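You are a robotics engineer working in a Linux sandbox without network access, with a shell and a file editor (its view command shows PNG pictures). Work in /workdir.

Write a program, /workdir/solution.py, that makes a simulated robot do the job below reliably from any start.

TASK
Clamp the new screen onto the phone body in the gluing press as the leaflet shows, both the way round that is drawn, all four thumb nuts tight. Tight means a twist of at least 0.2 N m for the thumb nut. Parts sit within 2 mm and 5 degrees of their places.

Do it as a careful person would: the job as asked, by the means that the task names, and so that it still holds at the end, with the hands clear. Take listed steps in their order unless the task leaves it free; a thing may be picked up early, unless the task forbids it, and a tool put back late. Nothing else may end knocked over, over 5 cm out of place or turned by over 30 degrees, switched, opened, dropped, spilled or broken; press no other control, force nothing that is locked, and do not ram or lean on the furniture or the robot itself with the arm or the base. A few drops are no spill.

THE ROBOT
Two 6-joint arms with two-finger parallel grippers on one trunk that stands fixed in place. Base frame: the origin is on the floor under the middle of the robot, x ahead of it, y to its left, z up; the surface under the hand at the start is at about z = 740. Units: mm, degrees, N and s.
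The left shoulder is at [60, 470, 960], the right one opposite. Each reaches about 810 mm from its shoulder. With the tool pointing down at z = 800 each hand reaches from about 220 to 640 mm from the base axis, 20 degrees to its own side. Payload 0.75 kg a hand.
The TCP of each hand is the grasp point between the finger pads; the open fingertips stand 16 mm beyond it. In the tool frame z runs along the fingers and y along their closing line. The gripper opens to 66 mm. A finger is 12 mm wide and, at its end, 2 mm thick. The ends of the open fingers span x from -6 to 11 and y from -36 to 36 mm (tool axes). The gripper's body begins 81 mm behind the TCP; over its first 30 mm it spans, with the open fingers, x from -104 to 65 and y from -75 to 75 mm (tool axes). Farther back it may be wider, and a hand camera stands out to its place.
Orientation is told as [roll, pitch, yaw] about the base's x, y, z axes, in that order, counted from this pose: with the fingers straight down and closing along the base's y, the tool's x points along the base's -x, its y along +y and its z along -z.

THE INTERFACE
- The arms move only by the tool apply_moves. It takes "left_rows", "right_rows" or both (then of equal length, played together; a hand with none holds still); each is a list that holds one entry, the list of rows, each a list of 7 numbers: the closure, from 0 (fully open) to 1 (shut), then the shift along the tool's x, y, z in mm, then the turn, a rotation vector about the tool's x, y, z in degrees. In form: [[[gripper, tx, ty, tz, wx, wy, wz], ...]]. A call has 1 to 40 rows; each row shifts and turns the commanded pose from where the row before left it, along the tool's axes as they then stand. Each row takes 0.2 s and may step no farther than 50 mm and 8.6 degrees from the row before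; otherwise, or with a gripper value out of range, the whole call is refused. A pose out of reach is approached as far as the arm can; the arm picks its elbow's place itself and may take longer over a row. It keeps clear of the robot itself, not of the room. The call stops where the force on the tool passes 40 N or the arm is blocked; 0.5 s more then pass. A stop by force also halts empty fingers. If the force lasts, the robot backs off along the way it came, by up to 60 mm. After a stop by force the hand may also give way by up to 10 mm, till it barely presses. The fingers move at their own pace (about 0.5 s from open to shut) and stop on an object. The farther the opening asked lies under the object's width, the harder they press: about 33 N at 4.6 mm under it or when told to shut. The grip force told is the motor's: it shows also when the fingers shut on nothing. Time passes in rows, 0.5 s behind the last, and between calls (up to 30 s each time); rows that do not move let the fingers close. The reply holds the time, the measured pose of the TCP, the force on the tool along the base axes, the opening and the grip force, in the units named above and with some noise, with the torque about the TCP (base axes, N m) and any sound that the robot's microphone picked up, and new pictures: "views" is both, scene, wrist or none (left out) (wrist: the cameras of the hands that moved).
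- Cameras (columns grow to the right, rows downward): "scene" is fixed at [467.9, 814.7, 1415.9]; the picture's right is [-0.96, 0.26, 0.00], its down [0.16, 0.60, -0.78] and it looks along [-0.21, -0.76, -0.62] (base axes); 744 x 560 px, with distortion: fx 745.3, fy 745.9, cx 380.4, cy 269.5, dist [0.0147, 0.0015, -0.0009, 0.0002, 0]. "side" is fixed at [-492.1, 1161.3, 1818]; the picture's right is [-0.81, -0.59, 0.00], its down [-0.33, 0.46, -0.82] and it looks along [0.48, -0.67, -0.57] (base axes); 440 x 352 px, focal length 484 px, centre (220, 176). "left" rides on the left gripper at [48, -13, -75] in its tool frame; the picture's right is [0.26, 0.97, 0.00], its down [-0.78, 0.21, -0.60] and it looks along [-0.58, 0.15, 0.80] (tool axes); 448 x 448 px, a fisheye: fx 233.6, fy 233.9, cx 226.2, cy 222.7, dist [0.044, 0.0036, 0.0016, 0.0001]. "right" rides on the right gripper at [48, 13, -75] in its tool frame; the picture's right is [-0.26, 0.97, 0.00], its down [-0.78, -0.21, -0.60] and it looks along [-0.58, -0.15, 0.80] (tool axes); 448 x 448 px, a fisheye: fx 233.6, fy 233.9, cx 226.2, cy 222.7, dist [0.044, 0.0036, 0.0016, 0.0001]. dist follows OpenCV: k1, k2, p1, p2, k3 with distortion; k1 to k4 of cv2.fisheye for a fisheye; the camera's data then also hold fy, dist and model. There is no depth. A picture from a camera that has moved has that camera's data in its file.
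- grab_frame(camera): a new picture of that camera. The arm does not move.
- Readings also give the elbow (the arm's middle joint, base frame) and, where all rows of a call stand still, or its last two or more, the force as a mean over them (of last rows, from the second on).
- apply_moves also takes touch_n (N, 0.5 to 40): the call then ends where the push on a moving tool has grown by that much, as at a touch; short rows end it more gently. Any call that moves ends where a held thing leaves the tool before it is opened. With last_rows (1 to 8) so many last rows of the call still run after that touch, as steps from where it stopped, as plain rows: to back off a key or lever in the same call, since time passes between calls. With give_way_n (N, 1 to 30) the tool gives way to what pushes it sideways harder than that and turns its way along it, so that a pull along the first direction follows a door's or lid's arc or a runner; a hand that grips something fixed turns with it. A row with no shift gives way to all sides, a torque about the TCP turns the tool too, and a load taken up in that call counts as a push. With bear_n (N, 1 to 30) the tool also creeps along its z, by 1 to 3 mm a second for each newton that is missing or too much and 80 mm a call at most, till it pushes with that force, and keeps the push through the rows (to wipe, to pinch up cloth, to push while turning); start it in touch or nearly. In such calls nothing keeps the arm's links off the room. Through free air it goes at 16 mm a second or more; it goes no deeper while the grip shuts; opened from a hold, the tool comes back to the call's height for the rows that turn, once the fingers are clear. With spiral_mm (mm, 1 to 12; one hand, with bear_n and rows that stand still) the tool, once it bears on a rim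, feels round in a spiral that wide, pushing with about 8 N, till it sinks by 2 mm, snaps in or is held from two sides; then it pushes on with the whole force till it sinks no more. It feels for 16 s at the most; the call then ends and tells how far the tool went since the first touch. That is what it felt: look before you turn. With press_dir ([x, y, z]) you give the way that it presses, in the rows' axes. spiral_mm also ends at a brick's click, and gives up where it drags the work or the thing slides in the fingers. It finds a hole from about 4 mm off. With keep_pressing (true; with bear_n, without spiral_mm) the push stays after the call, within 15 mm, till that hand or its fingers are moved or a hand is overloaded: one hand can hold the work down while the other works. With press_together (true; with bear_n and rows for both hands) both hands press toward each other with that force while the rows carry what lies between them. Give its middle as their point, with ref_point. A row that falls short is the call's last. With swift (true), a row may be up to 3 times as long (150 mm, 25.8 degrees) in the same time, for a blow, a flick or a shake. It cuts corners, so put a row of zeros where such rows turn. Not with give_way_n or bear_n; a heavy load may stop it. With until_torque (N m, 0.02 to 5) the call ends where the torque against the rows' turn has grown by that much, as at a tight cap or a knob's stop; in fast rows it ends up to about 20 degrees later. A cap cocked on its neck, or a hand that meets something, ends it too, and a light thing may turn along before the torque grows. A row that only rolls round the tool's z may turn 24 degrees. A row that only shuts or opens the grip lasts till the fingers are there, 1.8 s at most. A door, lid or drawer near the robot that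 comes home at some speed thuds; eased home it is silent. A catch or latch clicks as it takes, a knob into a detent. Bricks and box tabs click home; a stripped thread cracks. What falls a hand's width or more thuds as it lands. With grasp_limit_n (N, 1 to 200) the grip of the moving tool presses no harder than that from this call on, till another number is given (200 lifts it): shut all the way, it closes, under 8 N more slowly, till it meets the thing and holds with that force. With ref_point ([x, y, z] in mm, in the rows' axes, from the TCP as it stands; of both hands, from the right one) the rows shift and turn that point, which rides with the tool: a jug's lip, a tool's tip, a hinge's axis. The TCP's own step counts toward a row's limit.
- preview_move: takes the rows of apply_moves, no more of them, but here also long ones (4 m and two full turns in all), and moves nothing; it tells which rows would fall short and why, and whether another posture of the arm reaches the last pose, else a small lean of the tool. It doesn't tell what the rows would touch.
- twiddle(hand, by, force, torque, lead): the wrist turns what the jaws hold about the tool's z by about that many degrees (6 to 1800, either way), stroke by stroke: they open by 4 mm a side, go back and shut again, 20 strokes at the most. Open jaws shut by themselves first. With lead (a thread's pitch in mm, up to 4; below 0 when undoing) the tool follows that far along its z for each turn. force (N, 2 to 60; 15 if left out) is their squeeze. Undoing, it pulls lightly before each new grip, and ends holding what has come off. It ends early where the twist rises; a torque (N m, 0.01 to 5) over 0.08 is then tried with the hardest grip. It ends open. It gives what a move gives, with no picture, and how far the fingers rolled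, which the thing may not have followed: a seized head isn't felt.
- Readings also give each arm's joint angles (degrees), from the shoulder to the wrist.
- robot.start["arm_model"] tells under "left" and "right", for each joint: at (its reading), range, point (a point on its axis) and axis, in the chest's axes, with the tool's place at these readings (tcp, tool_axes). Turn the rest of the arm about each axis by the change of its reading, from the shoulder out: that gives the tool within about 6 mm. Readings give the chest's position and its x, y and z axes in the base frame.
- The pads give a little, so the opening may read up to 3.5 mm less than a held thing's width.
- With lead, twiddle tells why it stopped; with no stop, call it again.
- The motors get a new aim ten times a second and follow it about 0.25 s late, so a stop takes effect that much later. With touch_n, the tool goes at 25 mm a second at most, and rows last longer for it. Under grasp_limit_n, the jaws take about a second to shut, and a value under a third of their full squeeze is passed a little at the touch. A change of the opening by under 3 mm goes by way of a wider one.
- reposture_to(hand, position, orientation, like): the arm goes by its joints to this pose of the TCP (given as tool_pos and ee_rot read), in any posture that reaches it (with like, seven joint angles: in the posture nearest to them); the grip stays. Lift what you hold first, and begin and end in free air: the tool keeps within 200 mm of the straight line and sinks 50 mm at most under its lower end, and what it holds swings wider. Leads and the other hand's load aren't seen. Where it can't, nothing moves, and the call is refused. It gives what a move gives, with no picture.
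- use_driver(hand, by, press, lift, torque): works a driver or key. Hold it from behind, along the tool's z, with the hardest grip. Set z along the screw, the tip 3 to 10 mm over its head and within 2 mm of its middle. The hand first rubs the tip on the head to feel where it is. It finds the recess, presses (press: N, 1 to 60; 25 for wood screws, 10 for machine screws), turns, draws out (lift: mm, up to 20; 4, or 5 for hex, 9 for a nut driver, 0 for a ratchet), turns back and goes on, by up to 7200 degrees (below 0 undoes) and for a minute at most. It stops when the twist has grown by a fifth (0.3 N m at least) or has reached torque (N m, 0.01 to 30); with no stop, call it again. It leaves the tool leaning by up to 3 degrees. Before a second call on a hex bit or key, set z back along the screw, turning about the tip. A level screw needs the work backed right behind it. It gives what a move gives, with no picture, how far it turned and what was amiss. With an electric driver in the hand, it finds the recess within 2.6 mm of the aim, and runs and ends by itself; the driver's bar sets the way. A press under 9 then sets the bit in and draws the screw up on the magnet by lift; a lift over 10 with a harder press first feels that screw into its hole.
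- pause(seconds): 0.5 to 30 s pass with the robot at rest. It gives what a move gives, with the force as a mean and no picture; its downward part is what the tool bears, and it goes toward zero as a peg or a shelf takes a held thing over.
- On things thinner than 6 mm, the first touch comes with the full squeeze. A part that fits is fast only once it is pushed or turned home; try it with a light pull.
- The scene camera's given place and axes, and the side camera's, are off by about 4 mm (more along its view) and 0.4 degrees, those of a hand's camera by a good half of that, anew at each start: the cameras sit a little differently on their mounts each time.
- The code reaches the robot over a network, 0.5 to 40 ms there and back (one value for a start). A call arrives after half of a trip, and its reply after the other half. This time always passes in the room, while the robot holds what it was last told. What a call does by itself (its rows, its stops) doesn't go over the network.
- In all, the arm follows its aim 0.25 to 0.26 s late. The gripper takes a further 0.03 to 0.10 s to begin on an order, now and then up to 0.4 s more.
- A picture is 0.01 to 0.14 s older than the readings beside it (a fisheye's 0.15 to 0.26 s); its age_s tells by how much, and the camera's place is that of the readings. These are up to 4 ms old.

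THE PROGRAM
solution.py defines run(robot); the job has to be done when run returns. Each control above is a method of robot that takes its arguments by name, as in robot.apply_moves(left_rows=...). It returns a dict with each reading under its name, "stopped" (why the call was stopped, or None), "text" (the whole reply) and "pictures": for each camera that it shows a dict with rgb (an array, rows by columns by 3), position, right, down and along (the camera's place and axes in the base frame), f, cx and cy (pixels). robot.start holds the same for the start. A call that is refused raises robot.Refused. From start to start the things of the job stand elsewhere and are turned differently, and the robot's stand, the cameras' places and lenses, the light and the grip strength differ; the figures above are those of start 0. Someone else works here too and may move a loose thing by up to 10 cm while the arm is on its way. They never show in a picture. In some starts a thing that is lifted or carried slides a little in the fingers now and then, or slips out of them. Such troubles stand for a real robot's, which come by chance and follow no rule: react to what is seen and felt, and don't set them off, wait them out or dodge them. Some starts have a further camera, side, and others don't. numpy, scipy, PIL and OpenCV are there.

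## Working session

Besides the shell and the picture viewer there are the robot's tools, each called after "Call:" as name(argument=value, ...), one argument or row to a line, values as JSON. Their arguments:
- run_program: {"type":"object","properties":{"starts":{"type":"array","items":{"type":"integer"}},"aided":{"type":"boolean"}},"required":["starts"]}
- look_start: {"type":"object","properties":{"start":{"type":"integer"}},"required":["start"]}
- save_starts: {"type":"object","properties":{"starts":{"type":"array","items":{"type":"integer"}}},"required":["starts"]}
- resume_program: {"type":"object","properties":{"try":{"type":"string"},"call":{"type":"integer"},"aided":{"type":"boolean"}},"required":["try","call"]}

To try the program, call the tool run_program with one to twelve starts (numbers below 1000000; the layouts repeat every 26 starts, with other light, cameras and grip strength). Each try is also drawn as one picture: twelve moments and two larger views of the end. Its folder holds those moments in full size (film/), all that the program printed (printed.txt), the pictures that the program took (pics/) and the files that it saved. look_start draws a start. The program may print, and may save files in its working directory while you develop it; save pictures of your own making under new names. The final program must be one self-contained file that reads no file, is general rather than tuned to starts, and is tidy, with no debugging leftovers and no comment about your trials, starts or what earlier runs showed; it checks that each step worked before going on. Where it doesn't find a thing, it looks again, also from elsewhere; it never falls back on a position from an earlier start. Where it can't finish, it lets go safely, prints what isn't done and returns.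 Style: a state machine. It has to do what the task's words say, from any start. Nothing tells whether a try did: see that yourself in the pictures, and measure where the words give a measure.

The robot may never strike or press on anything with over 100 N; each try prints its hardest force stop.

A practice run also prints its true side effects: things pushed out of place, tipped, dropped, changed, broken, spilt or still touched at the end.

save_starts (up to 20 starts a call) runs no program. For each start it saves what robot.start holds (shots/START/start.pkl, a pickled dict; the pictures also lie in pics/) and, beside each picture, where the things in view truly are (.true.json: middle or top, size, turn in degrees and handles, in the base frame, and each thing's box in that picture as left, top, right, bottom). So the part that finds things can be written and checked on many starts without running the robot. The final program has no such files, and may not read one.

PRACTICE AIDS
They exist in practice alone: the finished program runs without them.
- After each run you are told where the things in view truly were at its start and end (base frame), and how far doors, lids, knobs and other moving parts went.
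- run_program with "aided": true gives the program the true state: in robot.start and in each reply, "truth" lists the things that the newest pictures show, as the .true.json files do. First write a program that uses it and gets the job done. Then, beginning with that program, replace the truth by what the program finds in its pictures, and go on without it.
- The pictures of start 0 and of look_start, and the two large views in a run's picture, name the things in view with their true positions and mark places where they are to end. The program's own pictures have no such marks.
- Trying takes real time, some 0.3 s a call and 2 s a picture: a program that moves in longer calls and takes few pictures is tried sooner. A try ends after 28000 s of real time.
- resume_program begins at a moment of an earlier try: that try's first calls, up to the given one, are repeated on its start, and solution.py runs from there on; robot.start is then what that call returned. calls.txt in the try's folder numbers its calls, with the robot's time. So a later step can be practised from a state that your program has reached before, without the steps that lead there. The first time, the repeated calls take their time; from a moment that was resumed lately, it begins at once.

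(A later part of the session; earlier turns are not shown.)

```bash
cd /workdir; ls; wc -l src/*.py *.py; cat build.sh; cat runs/007_start2/notes.txt; ls runs/007_start2
```

```text
build.sh
cam.py
dev.py
exp.py
fit5.pkl
fit6.pkl
fw.py
lib
mont.py
pics
runs
shots
solution.py
src
start0
t1.py
t10.py
t11.py
t12.py
t13.py
t14.py
t15.py
t16.py
t17.py
t18.py
t19.py
t2.py
t20.py
t21.py
t22.py
t3.py
t4.py
t5.py
t6.py
t7.py
t8.py
t9.py
v
w17.pkl
z.py
  180 src/a_geometry.py
  171 src/b_view.py
   77 src/c_shapes.py
   87 src/d_world.py
  136 src/g_arm.py
   21 cam.py
   53 dev.py
   16 exp.py
   31 fw.py
   11 mont.py
  720 solution.py
   34 t1.py
    8 t10.py
   15 t11.py
   12 t12.py
   13 t13.py
   18 t14.py
   13 t15.py
   14 t16.py
   34 t17.py
    9 t18.py
   13 t19.py
   19 t2.py
   46 t20.py
   18 t21.py
   26 t22.py
   14 t3.py
   24 t4.py
   32 t5.py
   39 t6.py
   17 t7.py
   35 t8.py
   52 t9.py
    7 z.py
 2015 total
#!/bin/bash
# build.sh [experiment file]: dev build; build.sh final: strips dev lines
cd /workdir
if [ "$1" = final ]; then cat src/[a-z]_*.py | grep -v '# DEV' > solution.py
else cat src/[a-z]_*.py $1 dev.py > solution.py; fi
python -m pyflakes solution.py 2>/dev/null; python -c "import ast;ast.parse(open('solution.py').read())"
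1 1s clock: 0.9
left_tool_pos: [314.7, 161.6, 1056.7]
left_ee_rot: [0.9, 0.7, -0.2]
left_contact_force: [0.5, -0.5, 1.4]
left_moment: [0.01, 0.01, 0.03]
left_opening: 65.9
left_gripper_force: 0.0
left_joint angles: [50.5, 8.7, 0.0, 79.6, 0.0, 92.9, 50.3]
left_elbow: [124.4, 389.1, 1246.0]
right_tool_pos: [316.6, -157.1, 1042.0]
right_ee_rot: [-0.8, 0.5, 0.3]
right_contact_force: [-0.5, 0.3, -0.7]
right_moment: [0.06, 0.03, 0.0]
right_opening: 66.1
right_gripper_force: 0.0
right_joint angles: [50.7, 9.4, 0.0, 81.4, -0.1, 90.0, 50.4]
right_elbow: [126.4, -386.7, 1244.2]
chest position: [0.0, 0.1, 959.8]
chest axes: [[1.0, 0.0, 0.0], [0.0, 1.0, 0.0], [0.0, 0.0, 1.0]]
2 2s clock: 1.7
left_tool_pos: [314.7, 161.6, 1056.5]
left_ee_rot: [0.9, 0.7, -0.2]
left_contact_force: [-0.4, 0.4, 1.0]
left_moment: [-0.01, -0.01, -0.02]
left_opening: 65.9
left_gripper_force: 0.0
left_joint angles: [50.5, 8.7, 0.0, 79.6, 0.0, 92.9, 50.3]
left_elbow: [124.4, 389.1, 1246.0]
right_tool_pos: [316.7, -156.5, 1040.1]
right_ee_rot: [-0.9, 0.6, 0.3]
right_contact_force: [0.3, -0.1, 0.7]
right_moment: [0.06, 0.01, 0.01]
right_opening: 66.1
right_gripper_force: 0.1
right_joint angles: [50.7, 9.7, 0.0, 81.5, -0.1, 90.0, 50.4]
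right_elbow: [127.7, -384.7, 1246.1]
chest position: [0.0, 0.1, 959.8]
chest axes: [[1.0, 0.0, 0.0], [0.0, 1.0, 0.0], [0.0, 0.0, 1.0]]
4 6s right [ 1.73  3.01  0.08  0.37 -0.46 -0.14] [[-0.07 -1.3  -0.35 -0.1  -0.4  -0.02]
 [ 0.13  0.3   0.47  0.25  0.15  0.12]]
5 8s right [ 4.13  2.26  5.24  0.54 -0.82  0.03] [[-0.1  -1.3  -0.55 -0.13 -0.45 -0.02]
 [ 0.13  0.25  0.47  0.25  0.15  0.11]]
6 10s right [ 2.55  2.65  6.6   0.88 -0.53 -0.17] [[-0.1  -1.3  -0.76 -0.13 -0.45 -0.02]
 [ 0.1   0.15  0.47  0.28  0.15  0.13]]
7 11s right [-0.51  3.3   7.07  0.68 -0.67 -0.14] [[-0.1  -1.49 -0.76 -0.13 -0.45 -0.02]
 [ 0.21  0.15  0.36  0.22  0.15  0.13]]
8 13s    settle 0 [ 1.21  1.27  5.88  0.6  -0.4  -0.  ]
9 14s    settle 1 [ 1.2   0.47  2.67  0.6  -0.7  -0.  ]
10 15s    settle 2 [ 0.6   1.07  1.57  0.6  -0.7  -0.  ]
11 16s    settle 3 [-2.23 -2.27 -0.4   0.1   0.1   0.  ]
12 17s    settle 4 [ 0.64 -0.26  0.88  0.5  -0.5  -0.  ]
12 17s settled True
13 18s down [ 0.7  -0.23  0.1  -0.1   0.   -0.  ]
14 20s    settle 0 [ 4.79  1.09  5.49  0.3  -0.3  -0.2 ]
15 21s    settle 1 [ 3.66  1.19  4.29  0.3  -0.2  -0.  ]
16 22s    settle 2 [ 0.5   1.69  2.1   0.3   0.   -0.  ]
17 23s    settle 3 [-1.13 -0.33 -1.4  -0.1   0.1  -0.  ]
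18 24s    settle 4 [ 1.53  2.16  4.4   0.2  -0.1  -0.1 ]
19 25s    settle 5 [ 2.11  2.41  2.48  0.4  -0.4  -0.  ]
20 26s    settle 6 [-0.43 -1.09 -0.3  -0.3   0.1  -0.  ]
20 26s settled False
21 27s down [ 1.33  2.16  5.1   0.2  -0.1  -0.  ]
22 29s    settle 0 [ 0.56  1.19  2.49  0.3  -0.2  -0.2 ]
23 30s    settle 1 [ 0.81 -0.29  0.68  0.4  -0.4   0.2 ]
24 31s    settle 2 [-0.34 -1.37 -0.61  0.1  -0.2  -0.  ]
25 32s    settle 3 [-0.44 -1.04 -0.81  0.2  -0.2  -0.1 ]
26 33s    settle 4 [ 0.91  0.62  0.18  0.4  -0.4  -0.1 ]
27 34s    settle 5 [ 0.69  0.89  0.19  0.3  -0.3  -0.1 ]
28 35s    settle 6 [ 0.49  0.76  0.19  0.2  -0.3  -0.1 ]
28 35s settled False
29 36s down [1.3  0.66 1.7  0.2  0.   0.  ]
30 38s    settle 0 [ 1.69 -0.86  2.49  0.2  -0.3   0.4 ]
31 39s    settle 1 [ 0.51  1.42  2.08  0.4  -0.4  -0.1 ]
32 40s    settle 2 [-0.74 -0.63 -0.61  0.2  -0.2  -0.2 ]
33 41s    settle 3 [ 2.93  1.86  2.66  0.6  -0.8   0.2 ]
34 42s    settle 4 [ 0.16  0.02  2.09  0.1  -0.2   0.2 ]
35 43s    settle 5 [-0.44 -0.66  0.09  0.1  -0.2  -0.3 ]
36 44s    settle 6 [ 0.69  1.01  1.29  0.4  -0.3  -0.  ]
36 44s settled False
37 45s down [ 0.76  1.36  2.59  0.2  -0.2  -0.1 ]
38 45s dict_keys(['stopped', 'text', 'taken', 'pictures'])
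40 50s left [-0.15 -4.28  3.37 -0.63 -0.54  0.05] [[-0.27 -1.22 -0.43 -0.1  -0.41 -0.26]
 [-0.04  0.2   0.4   0.25  0.15 -0.09]]
41 52s left [ 0.99  0.46  6.23 -0.48 -0.67 -0.12] [[-0.27 -1.22 -0.4  -0.1  -0.44 -0.18]
 [ 0.   -0.07  0.4   0.24  0.15 -0.09]]
42 54s left [ 4.43 -1.34  7.2  -0.49 -0.46  0.2 ] [[-0.18 -1.22 -0.7  -0.09 -0.44 -0.13]
 [ 0.   -0.07  0.4   0.24  0.35 -0.09]]
43 55s left [ 1.03 -4.76  6.28 -0.88 -0.45  0.18] [[-0.23 -1.29 -0.7  -0.13 -0.44 -0.13]
 [ 0.   -0.07  0.13  0.24  0.35 -0.09]]
44 58s    settle 0 [ 3.49 -1.89  5.39  0.   -0.3  -0.3 ]
45 58s    settle 1 [ 1.66 -1.    1.59 -0.   -0.2   0.1 ]
46 59s    settle 2 [-0.46  0.02 -0.39  0.1   0.2   0.2 ]
46 59s settled True
47 61s down [ 1.59 -2.36  3.59 -0.6  -0.3  -0.3 ]
48 62s    settle 0 [ 5.69 -1.4   3.19 -0.3  -0.3   0.3 ]
49 63s    settle 1 [ 1.37 -1.43  3.    0.2   0.1  -0.2 ]
50 64s    settle 2 [-0.22  0.35  0.72  0.5   0.4  -0.2 ]
50 64s settled True
51 66s down [ 1.16 -2.47  3.99 -0.6  -0.2  -0.1 ]
52 68s    settle 0 [ 1.39 -0.17  2.19 -0.2  -0.3   0.2 ]
53 69s    settle 1 [ 1.29 -0.93  2.39 -0.5  -0.3  -0.4 ]
54 70s    settle 2 [ 0.91 -0.39  1.48 -0.3  -0.4   0.2 ]
55 71s    settle 3 [-0.41  0.13  0.59 -0.2  -0.3   0.2 ]
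55 71s settled True
56 72s down [-1.04 -0.66  0.79 -0.6  -0.2  -0.3 ]
57 74s    settle 0 [ 3.31  1.25  2.88 -0.2  -0.4  -0.2 ]
58 75s    settle 1 [ 1.34 -1.91  2.48 -0.4  -0.5  -0.2 ]
59 76s    settle 2 [-1.3   0.07 -0.2  -0.1   0.    0.1 ]
60 77s    settle 3 [ 0.09 -0.19 -0.11 -0.3  -0.3   0.1 ]
60 77s settled True
61 78s down [ 2.17 -0.8   3.37 -0.3  -0.6   0.2 ]
62 78s dict_keys(['stopped', 'text', 'taken', 'pictures'])
calls.txt
film
film.png
log.pkl
notes.txt
pics
printed.txt
solution.py
```

```bash
cd /workdir; cat src/a_geometry.py src/b_view.py
```

```text
"""Clamp the new screen onto the phone body in the gluing press.

Units are mm and radians.  A pose is a 4x4 matrix; a small motion is a
6-vector (shift, turn) in the frame that it moves.
"""
import itertools
from dataclasses import dataclass, field

import cv2
import numpy as np
from scipy.spatial import ConvexHull
from scipy.spatial.transform import Rotation

cv2.setNumThreads(1)

DEG = np.pi / 180
TABLE = 740.0
UP = np.array([0.0, 0.0, 1.0])


class Trouble(Exception):
    """A step did not work; it may be tried again."""


# ---------------------------------------------------------------- rigid motions

def rx(a):
    c, s = np.cos(a), np.sin(a)
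    return np.array([[1, 0, 0], [0, c, -s], [0, s, c]])


def ry(a):
    c, s = np.cos(a), np.sin(a)
    return np.array([[c, 0, s], [0, 1, 0], [-s, 0, c]])


def rz(a):
    c, s = np.cos(a), np.sin(a)
    return np.array([[c, -s, 0], [s, c, 0], [0, 0, 1]])


def unit(v):
    v = np.asarray(v, float)
    return v / (np.linalg.norm(v, axis=-1, keepdims=True) + 1e-12)


def pose(R=None, p=(0, 0, 0)):
    T = np.eye(4)
    if R is not None:
        T[:3, :3] = R
    T[:3, 3] = p
    return T


def shifted(T, d):
    """The pose moved by d along the world's axes."""
    return pose(T[:3, :3], T[:3, 3] + d)


def inv(T):
    return pose(T[:3, :3].T, -T[:3, :3].T @ T[:3, 3])


def carry(T, points):
    return np.asarray(points, float) @ T[:3, :3].T + T[:3, 3]


def turn(v):
    return cv2.Rodrigues(np.array(v, float))[0]


def turn_vector(R):
    return Rotation.from_matrix(R).as_rotvec()


def turn_onto(a, b):
    """The shortest turn that takes the direction a to b."""
    axis = np.cross(a, b)
    return turn(unit(axis) * np.arctan2(np.linalg.norm(axis), np.dot(a, b)))


def motion(x):
    return pose(turn(x[3:]), x[:3])


def motion_of(T):
    return np.r_[T[:3, 3], turn_vector(T[:3, :3])]


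def adjoint(T):
    R = T[:3, :3]
    A = np.zeros((6, 6))
    A[:3, :3] = A[3:, 3:] = R
    A[:3, 3:] = np.cross(T[:3, 3], R.T).T
    return A


def yaw_of(T):
    return np.arctan2(T[1, 0], T[0, 0])


def lean_of(T):
    """The angle between a pose's z axis and the vertical line."""
    return np.arccos(min(1.0, abs(T[2, 2])))


def wrap(a, period=2 * np.pi):
    return (a + period / 2) % period - period / 2


def spread(*sigmas):
    """A covariance from three deviations in mm and three in degrees."""
    return np.diag(np.array(sigmas, float) * [1, 1, 1, DEG, DEG, DEG]) ** 2


def apart(a, b):
    """The horizontal distance between two poses."""
    return np.hypot(*(a[:2, 3] - b[:2, 3]))


# ---------------------------------------------------------------- the robot's build

HANDS = ("left", "right")
SHOULDER = {"left": np.array([60.0, 470.0, 960.0]), "right": np.array([60.0, -470.0, 960.0])}
UPPER_ARM, FOREARM, HAND = np.array([59.55, 0.0, 300.0]), 300.0, 199.75
DOWN = np.diag([-1.0, 1.0, -1.0])
WIDE = 66.0
TIP = np.array([2.5, 0.0, 16.4])


def forward(side, q):
    """The tool's pose at these joint angles, and its Jacobian in the tool's frame."""
    R1 = rz(q[0])
    R2 = R1 @ ry(q[1])
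    R3 = R2 @ ry(q[2])
    R4 = R3 @ rz(q[3])
    R5 = R4 @ ry(q[4])
    R6 = R5 @ rz(q[5])
    shoulder = SHOULDER[side]
    elbow = shoulder + R2 @ UPPER_ARM
    wrist = elbow + R3[:, 2] * FOREARM
    tcp = wrist + R6[:, 2] * HAND
    axes = np.array([UP, R1[:, 1], R1[:, 1], R3[:, 2], R4[:, 1], R5[:, 2]])
    levers = tcp - np.array([shoulder, shoulder, elbow, wrist, wrist, wrist])
    return pose(R6, tcp), np.vstack([(np.cross(axes, levers) @ R6).T, (axes @ R6).T])


def stretch(side, T):
    """How far the wrist is from the shoulder at this tool pose (or these poses)."""
    return np.linalg.norm(T[..., :3, 3] - T[..., :3, 2] * HAND - SHOULDER[side], axis=-1)


def joints(side, T):
    """The elbow-up joint angles for a tool pose."""
    w = T[:3, 3] - T[:3, 2] * HAND - SHOULDER[side]
    upper, crank = np.linalg.norm(UPPER_ARM), np.arctan2(UPPER_ARM[0], UPPER_ARM[2])
    bend = np.arccos(np.clip((w @ w - upper ** 2 - FOREARM ** 2) / (2 * upper * FOREARM), -1, 1))
    q0 = np.arctan2(w[1], w[0])
    q1 = (np.arctan2(np.hypot(w[0], w[1]), w[2]) - crank
          - np.arctan2(FOREARM * np.sin(bend), upper + FOREARM * np.cos(bend)))
    q2 = bend + crank
    M = (rz(q0) @ ry(q1 + q2)).T @ T[:3, :3]
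    return np.array([q0, q1, q2, np.arctan2(M[1, 2], M[0, 2]),
                     np.arccos(np.clip(M[2, 2], -1, 1)), np.arctan2(M[2, 1], -M[2, 0])])


def nominal_mount(side):
    """The hand camera's pose in the tool's frame, as built."""
    s = 1 if side == "right" else -1
    return pose(rz((90 + s * 14.83) * DEG) @ rx(-36.6 * DEG), (47.65, s * 12.65, -75.0))


def read_pose(side, reply):
    """The tool's pose by the motors; a picture's axes tell its turn more finely."""
    R = Rotation.from_euler("xyz", reply[side + "_ee_rot"], degrees=True).as_matrix() @ DOWN
    picture = reply["pictures"].get(side)
    if picture is not None:
        axes = np.array([picture["right"], picture["down"], picture["along"]]).T
        R = Rotation.from_matrix(axes @ nominal_mount(side)[:3, :3].T).as_matrix()
    return pose(R, reply[side + "_tool_pos"])


# ---------------------------------------------------------------- pictures

def ring(radius, z, n=24, centre=(0, 0)):
    a = (np.arange(n) + 0.5) * 2 * np.pi / n
    return np.c_[centre[0] + radius * np.cos(a), centre[1] + radius * np.sin(a), np.full(n, float(z))]


# One finger as convex pieces in the tool's frame, y counted from its gripping face.
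FINGER_PIECES = (
    np.array([(-2, 0, 16.3), (7, 0, 16.8), (7.5, 2.4, 16.8), (-2, 2.2, 16.3), (9.2, 4.7, 12), (15.7, 18.1, -20),
              (17, 22, -36), (17, 5, -36), (-27, 6.6, -55), (-27, 26, -55)]),
    np.array([(x, y, z) for x, z, _ in ring(10, 0, 10, (17.5, -45)) for y in (4.5, 28)]),
    np.array([(x, y, z) for x, z in ((-24, -54), (20, -50), (20, -74), (-24, -74)) for y in (5.5, 27)]),
)


def colours(rgb):
    """Lightness, green against red and green against blue; shadows leave the last two alone."""
    r, g, b = cv2.split(rgb)
    return cv2.merge([(r + 2 * g + b - 24) / 10.2, 100 * np.log(g / r), 100 * np.log(g / b)])


@dataclass
class Edges:
    """Points on a thing's edges, the way to the outside there, and the step in colour that way."""
    point: np.ndarray
    along: np.ndarray
    outward: np.ndarray
    step: np.ndarray
    signed: np.ndarray

    @staticmethod
    def of(point, along, outward, step, signed=True):
        n = len(point)
        full = [np.broadcast_to(np.asarray(v, float), (n, 3)) for v in (point, along, outward, step)]
        return Edges(*full, np.full(n, signed))

    @staticmethod
    def join(parts):
        return Edges(*(np.concatenate(column) for column in zip(*(vars(p).values() for p in parts))))

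    def __getitem__(self, keep):
        return Edges(*(v[keep] for v in vars(self).values()))

    def moved(self, T):
        R = T[:3, :3]
        return Edges(carry(T, self.point), self.along @ R.T, self.outward @ R.T, self.step, self.signed)


@dataclass
class Fit:
    """A thing's pose in a camera's frame, how well it is known, and how well the edges agree."""
    X: np.ndarray
    info: np.ndarray
    share: float
    count: int


class View:
    """One picture of a hand's fisheye camera."""

    def __init__(self, side, reply):
        self.side = side
        self.lens = reply["pictures"][side]
        self.read = read_pose(side, reply)
        self.opening = reply[side + "_opening"]
        self.rgb = cv2.GaussianBlur(self.lens["rgb"].astype(np.float32), (0, 0), 0.6) + 6
        self.colour = colours(self.rgb)
        self.free = np.zeros(self.colour.shape[:2], np.uint8)
        cv2.circle(self.free, (int(self.lens["cx"]), int(self.lens["cy"])), 256, 1, -1)
        self.free[:2] = self.free[:, :2] = self.free[:, -2:] = self.free[405:] = 0
        self.camera = None

    def project(self, q):
        c, d = self.lens, self.lens["dist"]
        r = np.hypot(q[..., 0], q[..., 1]) + 1e-9
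        t = np.arctan2(r, q[..., 2])
        s = t * t
        k = t * (1 + s * (d[0] + s * (d[1] + s * (d[2] + s * d[3])))) / r
        return np.stack([c["f"] * q[..., 0] * k + c["cx"], c["fy"] * q[..., 1] * k + c["cy"]], -1)

    def ray(self, uv):
        c, d = self.lens, self.lens["dist"]
        x, y = (uv[..., 0] - c["cx"]) / c["f"], (uv[..., 1] - c["cy"]) / c["fy"]
        t = r = np.hypot(x, y) + 1e-9
        for _ in range(6):
            s = t * t
            t = r / (1 + s * (d[0] + s * (d[1] + s * (d[2] + s * d[3]))))
        return np.stack([x / r * np.sin(t), y / r * np.sin(t), np.cos(t)], -1)

    @staticmethod
    def sample(image, uv, mode=cv2.INTER_LINEAR):
        shape = uv.shape[:-1]
        grid = uv.reshape(-1, shape[-1], 2).astype(np.float32)
        return cv2.remap(image, grid, None, mode).reshape(shape + image.shape[2:])

    def outline(self, X, pieces):
        """The pixels that these convex pieces cover."""
        mask = np.zeros_like(self.free)
        for piece in pieces:
            q = carry(X, piece)
            q = np.vstack([q] + [(w * q[:, None] + (1 - w) * q).reshape(-1, 3) for w in (0.25, 0.5)][:2 * (len(q) < 30)])
            q = q[q[:, 2] > 0.25 * np.linalg.norm(q, axis=1)]
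            if len(q) > 2:
                hull = cv2.convexHull(np.round(self.project(q) * 16).astype(np.int32))
                cv2.fillConvexPoly(mask, hull, 1, shift=4)
        return mask

    def hide(self, X, pieces, margin=2):
        mask = cv2.dilate(self.outline(X, pieces), np.ones((2 * margin + 1,) * 2, np.uint8))
        self.free = self.free & (1 - mask)

    def hide_fingers(self, mount):
        self.hide(inv(mount), [(piece + (0, self.opening / 2, 0)) * (1, s, 1)
                               for piece in FINGER_PIECES for s in (1, -1)])

    def normals(self, X, edges):
        """Where the edges' points fall in the picture, and the way to the outside there."""
        q, R = carry(X, edges.point), X[:3, :3]
        uv = self.project(q)
        t = unit(self.project(q + 0.05 * edges.along @ R.T) - uv)
        n = np.c_[-t[:, 1], t[:, 0]]
        out = self.project(q + 0.05 * edges.outward @ R.T) - uv
        return uv, n * np.where((out * n).sum(1) < 0, -1, 1)[:, None]

    def find_edges(self, uv, n, edges, reach):
        """The likeliest step in colour within reach of each point, across its edge."""
        k = np.arange(-reach - 1.5, reach + 1.51, 0.5)
        t = np.c_[n[:, 1], -n[:, 0]]
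        grid = (uv[:, None, None] + n[:, None, None] * k[:, None]
                + t[:, None, None] * np.array([-1.0, 0.0, 1.0])[:, None, None])
        rgb = self.sample(self.rgb, grid, cv2.INTER_CUBIC).mean(1)
        tint = 100 * rgb / np.maximum(rgb.mean(1, keepdims=True), 6)
        colour = np.dstack([rgb @ (1, 2, 1) / 10.2, tint @ (-1, 1, 0), tint @ (0, 1, -1)])
        free = self.sample(self.free, grid[:, 1], cv2.INTER_NEAREST) > 0
        slope = (colour[:, 4:] - colour[:, :-4]) / 2 * edges.step[:, None]
        power = np.where(edges.signed[:, None], slope.sum(2), np.linalg.norm(slope, axis=2))
        before, here, after, k = power[:, :-2], power[:, 1:-1], power[:, 2:], k[3:-3]
        peak = (here >= after) & (here > before) & (here > 1) & free[:, 4:-2] & free[:, 2:-4]
        merit = peak * np.sqrt(np.abs(here)) * np.exp(-0.5 * (k / (0.8 * reach)) ** 2)
        best = np.arange(len(uv)), merit.argmax(1)
        curve = np.minimum(before[best] - 2 * here[best] + after[best], -1e-6)
        offset = k[best[1]] + 0.25 * (before[best] - after[best]) / curve
        return uv + n * offset[:, None], merit[best] > 0

    def fit(self, model, X0, cov, start=None, reaches=(6, 4, 3, 2, 2)):
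        """Move a thing from start till its edges lie on the picture's, held back by the belief X0, cov."""
        X = X0 if start is None else start
        prior = np.linalg.inv(cov)
        for reach in reaches:
            edges = model(inv(X)[:3, 3])
            if len(edges.point):
                edges = edges[self.sample(self.free, self.project(carry(X, edges.point)), cv2.INTER_NEAREST) > 0]
            if len(edges.point) < 8:
                return Fit(X0, np.zeros((6, 6)), 0.0, 0)
            uv, n = self.normals(X, edges)
            target, found = self.find_edges(uv, n, edges, reach)
            for width in (0.5, 0.3, 0.25):
                q = carry(X, edges.point)
                uv = self.project(q)
                slope = np.stack([((self.project(q + 0.01 * X[:3, j]) - uv) * n).sum(1) * 100 for j in range(3)], 1)
                J = np.c_[slope, np.cross(edges.point, slope)]
                miss = ((target - uv) * n).sum(1)
                weight = found / (1 + (miss / (reach * width)) ** 2) ** 2
                info = (J.T * weight) @ J
                X = X @ motion(np.linalg.solve(info + prior, J.T @ (weight * miss) - prior @ motion_of(inv(X0) @ X)))
        agree = found & (np.abs(miss) < 0.8)
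        self.debug = (uv, agree, miss, edges, n, target, found)  # DEV
        return Fit(X, info, agree.mean(), int(agree.sum()))
```

```bash
cd /workdir; cat src/c_shapes.py src/d_world.py src/g_arm.py
```

```text
# ---------------------------------------------------------------- what the things look like

def stations(a, b, gap):
    a, b = np.asarray(a, float), np.asarray(b, float)
    n = max(1, round(np.linalg.norm(b - a) / gap))
    return a + (b - a) * ((np.arange(n) + 0.5) / n)[:, None]


def drawn(corners, gap, step, signed=True):
    """The edges of a level figure whose corners run anticlockwise."""
    corners = np.asarray(corners, float)
    return Edges.join([Edges.of(stations(a, b, gap), unit(b - a), np.cross(unit(b - a), UP), step, signed)
                       for a, b in zip(corners, np.roll(corners, -1, 0))])


def oblong(length, width, z, radius=0.0, centre=(0, 0)):
    """The corners of a level rectangle, rounded by radius."""
    arc = np.linspace(0, np.pi / 2, 4) if radius else np.zeros(1)
    return np.array([(centre[0] + sx * (length / 2 - radius) + radius * np.cos(a + k * np.pi / 2),
                      centre[1] + sy * (width / 2 - radius) + radius * np.sin(a + k * np.pi / 2), z)
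                     for k, (sx, sy) in enumerate(((1, 1), (-1, 1), (-1, -1), (1, -1))) for a in arc])


def prism(corners, height):
    return np.vstack([corners, corners + height * UP])


class Shape:
    """A thing made of convex pieces, with marks on its top faces; its origin is on its underside."""

    def __init__(self, pieces, gap, step, signed=True, marks=()):
        self.pieces = [np.asarray(piece, float) for piece in pieces]
        self.marks = list(marks)
        self.planes, edges, faces, owner = [], [], [], []
        for k, piece in enumerate(self.pieces):
            hull = ConvexHull(piece)
            self.planes.append(np.unique(hull.equations.round(5), axis=0))
            for i, neighbours in enumerate(hull.neighbors):
                for corner, j in enumerate(neighbours):
                    n1, n2 = hull.equations[i, :3], hull.equations[j, :3]
                    if i < j and n1 @ n2 < 0.999:
                        a, b = piece[np.delete(hull.simplices[i], corner)]
                        points = stations(a, b, gap)
                        edges.append(Edges.of(points, unit(b - a), unit(n1 + n2), step, signed))
                        faces += [(n1, n2)] * len(points)
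                        owner += [k] * len(points)
        self.edges, self.faces, self.owner = Edges.join(edges), np.array(faces), np.array(owner)

    def __call__(self, eye):
        """The outline and the marks as seen from eye."""
        facing = (self.faces * (eye - self.edges.point)[:, None]).sum(2) > 0
        rim = facing[:, 0] != facing[:, 1]
        edges, owner = self.edges[rim], self.owner[rim]
        sight = unit(eye - edges.point)
        beside = edges.point + 0.5 * unit(edges.outward - sight * (sight * edges.outward).sum(1)[:, None])
        clear = np.ones(len(owner), bool)
        for k, planes in enumerate(self.planes if len(self.planes) > 1 else ()):
            rate, height = sight @ planes[:, :3].T + 1e-9, beside @ planes[:, :3].T + planes[:, 3]
            enter = np.where(rate < 0, -height / rate, -np.inf).max(1)
            leave = np.where(rate > 0, -height / rate, np.inf).min(1)
            clear &= (enter > leave) | (owner == k)
        return Edges.join([edges[clear]] + [mark[unit(eye - mark.point)[:, 2] > 0.3] for mark in self.marks])


def finger_edges(opening):
    """The fingers' outline where it stands against the room, in the tool's frame."""
    lines = (((-2.55, 0.34, 13.0), (-25.05, 6.52, -50.0), 2.5, (-1, -1, 0)),
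             ((7.0, 0.05, 16.7), (-2.0, -0.05, 16.15), 1.1, (0, -1, 1)),
             ((15.67, 18.14, -20.0), (9.18, 4.67, 12.0), 1.7, (1, 1, 1)))
    parts = []
    for s in (1, -1):
        for a, b, gap, outward in lines:
            a, b = (np.add(v, (0, opening / 2, 0)) * (1, s, 1) for v in (a, b))
            parts.append(Edges.of(stations(a, b, gap), unit(b - a), np.multiply(outward, (1, s, 1)), (0.4, 0, 0)))
    return Edges.join(parts)


# ---------------------------------------------------------------- where things are

class World:
    """A Kalman filter over each arm's errors, the press's pose, and the pose of the one thing in question.

    An arm's error is an offset in each joint, and a small wander of the tool that fades as the arm moves.
    """
    OFFSETS = np.array([0.7, 0.7, 0.7, 2.2, 2.2, 2.2]) * DEG
    WANDER = spread(0.8, 0.8, 0.8, 0.35, 0.35, 0.35)
    SLOT = {"left": slice(0, 12), "right": slice(12, 24), "press": slice(24, 30), "thing": slice(30, 36)}

    def __init__(self):
        self.mount = {side: nominal_mount(side) for side in HANDS}
        self.error = {side: np.zeros(12) for side in HANDS}
        self.last = {side: None for side in HANDS}
        self.pose = {"press": np.eye(4), "thing": np.eye(4)}
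        self.cov = np.zeros((36, 36))
        for side in HANDS:
            k = self.SLOT[side].start
            self.cov[k:k + 6, k:k + 6] = np.diag(self.OFFSETS ** 2)
            self.cov[k + 6:k + 12, k + 6:k + 12] = self.WANDER

    def true(self, side, read):
        """Where the tool is when the motors read this pose."""
        return forward(side, joints(side, read) + self.error[side][:6])[0] @ motion(self.error[side][6:])

    def reading(self, side, T):
        """The joint angles that the motors read when the tool is at T."""
        return joints(side, T @ inv(motion(self.error[side][6:]))) - self.error[side][:6]

    def camera(self, view):
        return self.true(view.side, view.read) @ self.mount[view.side]

    def calibrate(self, view):
        """Find how the camera sits on its mount from the fingers' outline."""
        edges = finger_edges(view.opening)
        fit = view.fit(lambda eye: edges, inv(nominal_mount(view.side)), spread(2, 2, 2.5, 0.15, 0.15, 0.15),
                       reaches=(12, 8, 5, 3, 2, 2))
        if fit.share > 0.6:
            self.mount[view.side] = inv(fit.X)
        return fit.share > 0.6

    def travel(self, side, read):
        """Let the tool's wander fade over the way that the arm has gone."""
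        if self.last[side] is not None:
            step = motion_of(inv(self.last[side]) @ read)
            keep = np.exp(-np.linalg.norm(step[:3]) / 500 - np.linalg.norm(step[3:]) / 1.5 - 0.01)
            k = slice(self.SLOT[side].start + 6, self.SLOT[side].stop)
            self.error[side][6:] *= keep
            self.cov[k] *= keep
            self.cov[:, k] *= keep
            self.cov[k, k] += (1 - keep ** 2) * self.WANDER
        self.last[side] = read

    def suppose(self, slot, T, cov):
        k = self.SLOT[slot]
        self.pose[slot] = T
        self.cov[k] = self.cov[:, k] = 0
        self.cov[k, k] = cov

    def doubt(self, slot, cov):
        self.cov[self.SLOT[slot], self.SLOT[slot]] += cov

    def expect(self, view, slot):
        """A thing's pose in the camera's frame, its covariance, and its derivative by the state."""
        side = view.side
        tool = self.true(side, view.read)
        back = -adjoint(inv(self.pose[slot]) @ tool)
        H = np.zeros((6, 36))
        H[:, self.SLOT[side]] = np.hstack([back @ forward(side, joints(side, view.read))[1], back])
        H[:, self.SLOT[slot]] = np.eye(6)
        X = inv(tool @ self.mount[side]) @ self.pose[slot]
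        return X, H @ self.cov @ H.T + spread(0.1, 0.1, 0.15, 0.04, 0.04, 0.04), H

    def absorb(self, view, slot, fit):
        X0, S, H = self.expect(view, slot)
        Si = np.linalg.inv(S)
        gain = self.cov @ H.T @ Si
        change = gain @ motion_of(inv(X0) @ fit.X)
        self.cov = self.cov - gain @ (S - np.linalg.inv(fit.info + Si)) @ gain.T
        self.cov = (self.cov + self.cov.T) / 2
        for side in HANDS:
            self.error[side] = self.error[side] + change[self.SLOT[side]]
        for name in self.pose:
            self.pose[name] = self.pose[name] @ motion(change[self.SLOT[name]])


# ---------------------------------------------------------------- moving an arm

def way(side, start, goal, n):
    """Poses on the straight way, easing in and out; the wrist rolls within its range."""
    roll = joints(side, start)[5], joints(side, goal)[5]
    for k in range(1, n + 1):
        s = k / n
        s = 0.3 * s + 0.7 * s * s * (3 - 2 * s)
        T = pose(turn_onto(start[:3, 2], unit(start[:3, 2] * (1 - s) + goal[:3, 2] * s)) @ start[:3, :3],
                 start[:3, 3] * (1 - s) + goal[:3, 3] * s)
        yield T @ pose(rz(roll[0] * (1 - s) + roll[1] * s - joints(side, T)[5]))


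class Arm:
    """One arm.  Its joints stick, so each is led by what it has been seen to lag in that direction."""
    CAUTION = np.array([1.5, 12.0, 5.0, 1.0, 1.0, 0.2]) / DEG

    def __init__(self, robot, side, world):
        self.robot, self.side, self.world = robot, side, world
        self.lag = np.array([[-0.13, -1.35, -0.35, -0.1, -0.25, -0.12], [0.13, 0.3, 0.55, 0.25, 0.15, 0.12]]) * DEG
        self.closure = 0.0
        self.take(robot.start)
        self.command, self.in_step = self.read, False

    @property
    def tool(self):
        return self.world.true(self.side, self.read)

    def take(self, reply):
        self.reply = reply
        self.read = read_pose(self.side, reply)
        self.opening = reply[self.side + "_opening"]
        self.world.travel(self.side, self.read)
        return reply

    def call(self, name, **arguments):
        """A control that leaves the commanded pose unknown."""
        self.take(getattr(self.robot, name)(hand=self.side, **arguments))
        self.command, self.in_step = self.read, False
        return self.reply

    def get_in_step(self):
        """In free air, make the commanded pose known again."""
        if not self.in_step:
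            rpy = Rotation.from_matrix(self.command[:3, :3] @ DOWN).as_euler("xyz", degrees=True)
            self.take(self.robot.reposture_to(hand=self.side, position=self.command[:3, 3].tolist(),
                                              orientation=rpy.tolist(), like=self.reply[self.side + "_joint angles"]))
            self.in_step = True

    def send(self, poses, look=False, **options):
        """Command these poses in turn; tells whether the arm got through them."""
        rows, last = [], self.command
        for T in poses:
            step = motion_of(inv(last) @ T)
            n = int(max(np.linalg.norm(step[:3]) / 48, np.linalg.norm(step[3:]) / (8.4 * DEG))) + 1
            for k in range(1, n + 1):
                here = last @ motion(step * k / n)
                move = motion_of(inv(rows[-1][0] if rows else last) @ here)
                rows.append((here, [self.closure, *move[:3].tolist(), *(move[3:] / DEG).tolist()]))
            last = T
        for first in range(0, len(rows), 40):
            batch = rows[first:first + 40]
            views = "wrist" if look and first + 40 >= len(rows) else "none"
            self.take(self.robot.apply_moves(**{self.side + "_rows": [[row for _, row in batch]]}, views=views, **options))
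            self.command = batch[-1][0]
            if self.reply["stopped"]:
                note(self.side, "stopped:", self.reply["stopped"])  # DEV
                self.command, self.in_step = self.read, False
                return False
        return True

    def move(self, *goals, speed=200.0, look=False, learn=True):
        """Go by these poses; speed is the greatest in mm/s."""
        side = self.side
        start, q = self.tool, joints(side, self.read)
        first, lead = q, joints(side, self.command) - q
        anchor, heading, poses = q.copy(), np.zeros(6), []
        for goal in goals:
            swing = max(np.arccos(min(1.0, start[:3, 2] @ goal[:3, 2])), np.abs(joints(side, goal) - joints(side, start))[5])
            n = int(1.35 * max(np.linalg.norm(goal[:3, 3] - start[:3, 3]) / (0.2 * speed), swing / (8 * DEG))) + 1
            for T in way(side, start, goal, n):
                q = self.world.reading(side, T)
                moved = np.abs(q - anchor) > 0.15 * DEG
                heading[moved], anchor[moved] = np.sign(q - anchor)[moved], q[moved]
                lead = np.where(heading > 0, self.lag[1], np.where(heading < 0, self.lag[0], lead))
                poses.append(forward(side, q + lead)[0])
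            start = goal
        done = self.send(poses + poses[-1:] * (2 if look else 1), look)
        if done and learn and self.in_step:
            seen = joints(side, self.command) - joints(side, self.read)
            for j in np.flatnonzero((np.abs(q - first) > 1.5 * DEG) & (heading == np.sign(q - first))):
                k = int(heading[j] > 0)
                self.lag[k, j] += 0.3 * np.clip(seen[j] - self.lag[k, j], -DEG, DEG)
        return done

    def miss(self, goal, point):
        """The shift of a point of the tool, and the turn, that are left to the goal (world axes)."""
        tool = self.tool
        return np.r_[carry(goal, point) - carry(tool, point), turn_vector(goal[:3, :3] @ tool[:3, :3].T)]

    def nudge(self, goal, point, weights, look=False):
        """One small correction, by the joints that stick least; weights are per mm and per degree."""
        q = joints(self.side, self.read)
        R, J = self.tool[:3, :3], forward(self.side, q)[1]
        J = np.vstack([R @ (J[:3] + np.cross(J[3:].T, point).T), R @ J[3:]])
        w = np.array(weights) / [1, 1, 1, DEG, DEG, DEG]
        step = np.linalg.lstsq(np.vstack([J * w[:, None], np.diag(0.3 * self.CAUTION)]),
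                               np.r_[self.miss(goal, point) * w, np.zeros(6)], rcond=None)[0]
        old = joints(self.side, self.command)
        new = np.where(step > 0, np.maximum(old + 0.8 * step, q + step + self.lag[1] - 0.05 * DEG),
                       np.minimum(old + 0.8 * step, q + step + self.lag[0] + 0.05 * DEG))
        new = np.where(np.linalg.norm(J * w[:, None], axis=0) * np.abs(step) > 0.2, new, old)
        return self.send([forward(self.side, (old + new) / 2)[0]] + [forward(self.side, new)[0]] * (2 if look else 1), look)

    def settle(self, goal, point, across=0.7, height=2.0, lean=1.5, yaw=1.0, tries=6):
        """Correct till the point is within these bounds (mm, degrees) of where the goal puts it."""
        bounds = np.array([across, across, height, lean, lean, yaw])
        for attempt in range(tries + 1):
            miss = self.miss(goal, point) / [1, 1, 1, DEG, DEG, DEG] / bounds
            worst = max(np.hypot(*miss[:2]), abs(miss[2]), np.hypot(*miss[3:5]), abs(miss[5]))
            note("   settle", attempt, miss * bounds, detail=True)  # DEV
            if worst <= 1 or attempt == tries or not self.nudge(goal, point, 1.5 / bounds):
                return worst <= 1

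    def jaws(self, opening, look=False, **options):
        """Open or shut to this width."""
        self.closure = float(np.clip(1 - opening / WIDE, 0, 1))
        return self.send([self.command] * (3 if look else 2), look, **options)

    def view(self):
        """The hand camera's picture of the present moment."""
        if self.side not in self.reply["pictures"]:
            self.take(self.robot.grab_frame(camera=self.side))
        return View(self.side, self.reply)
```

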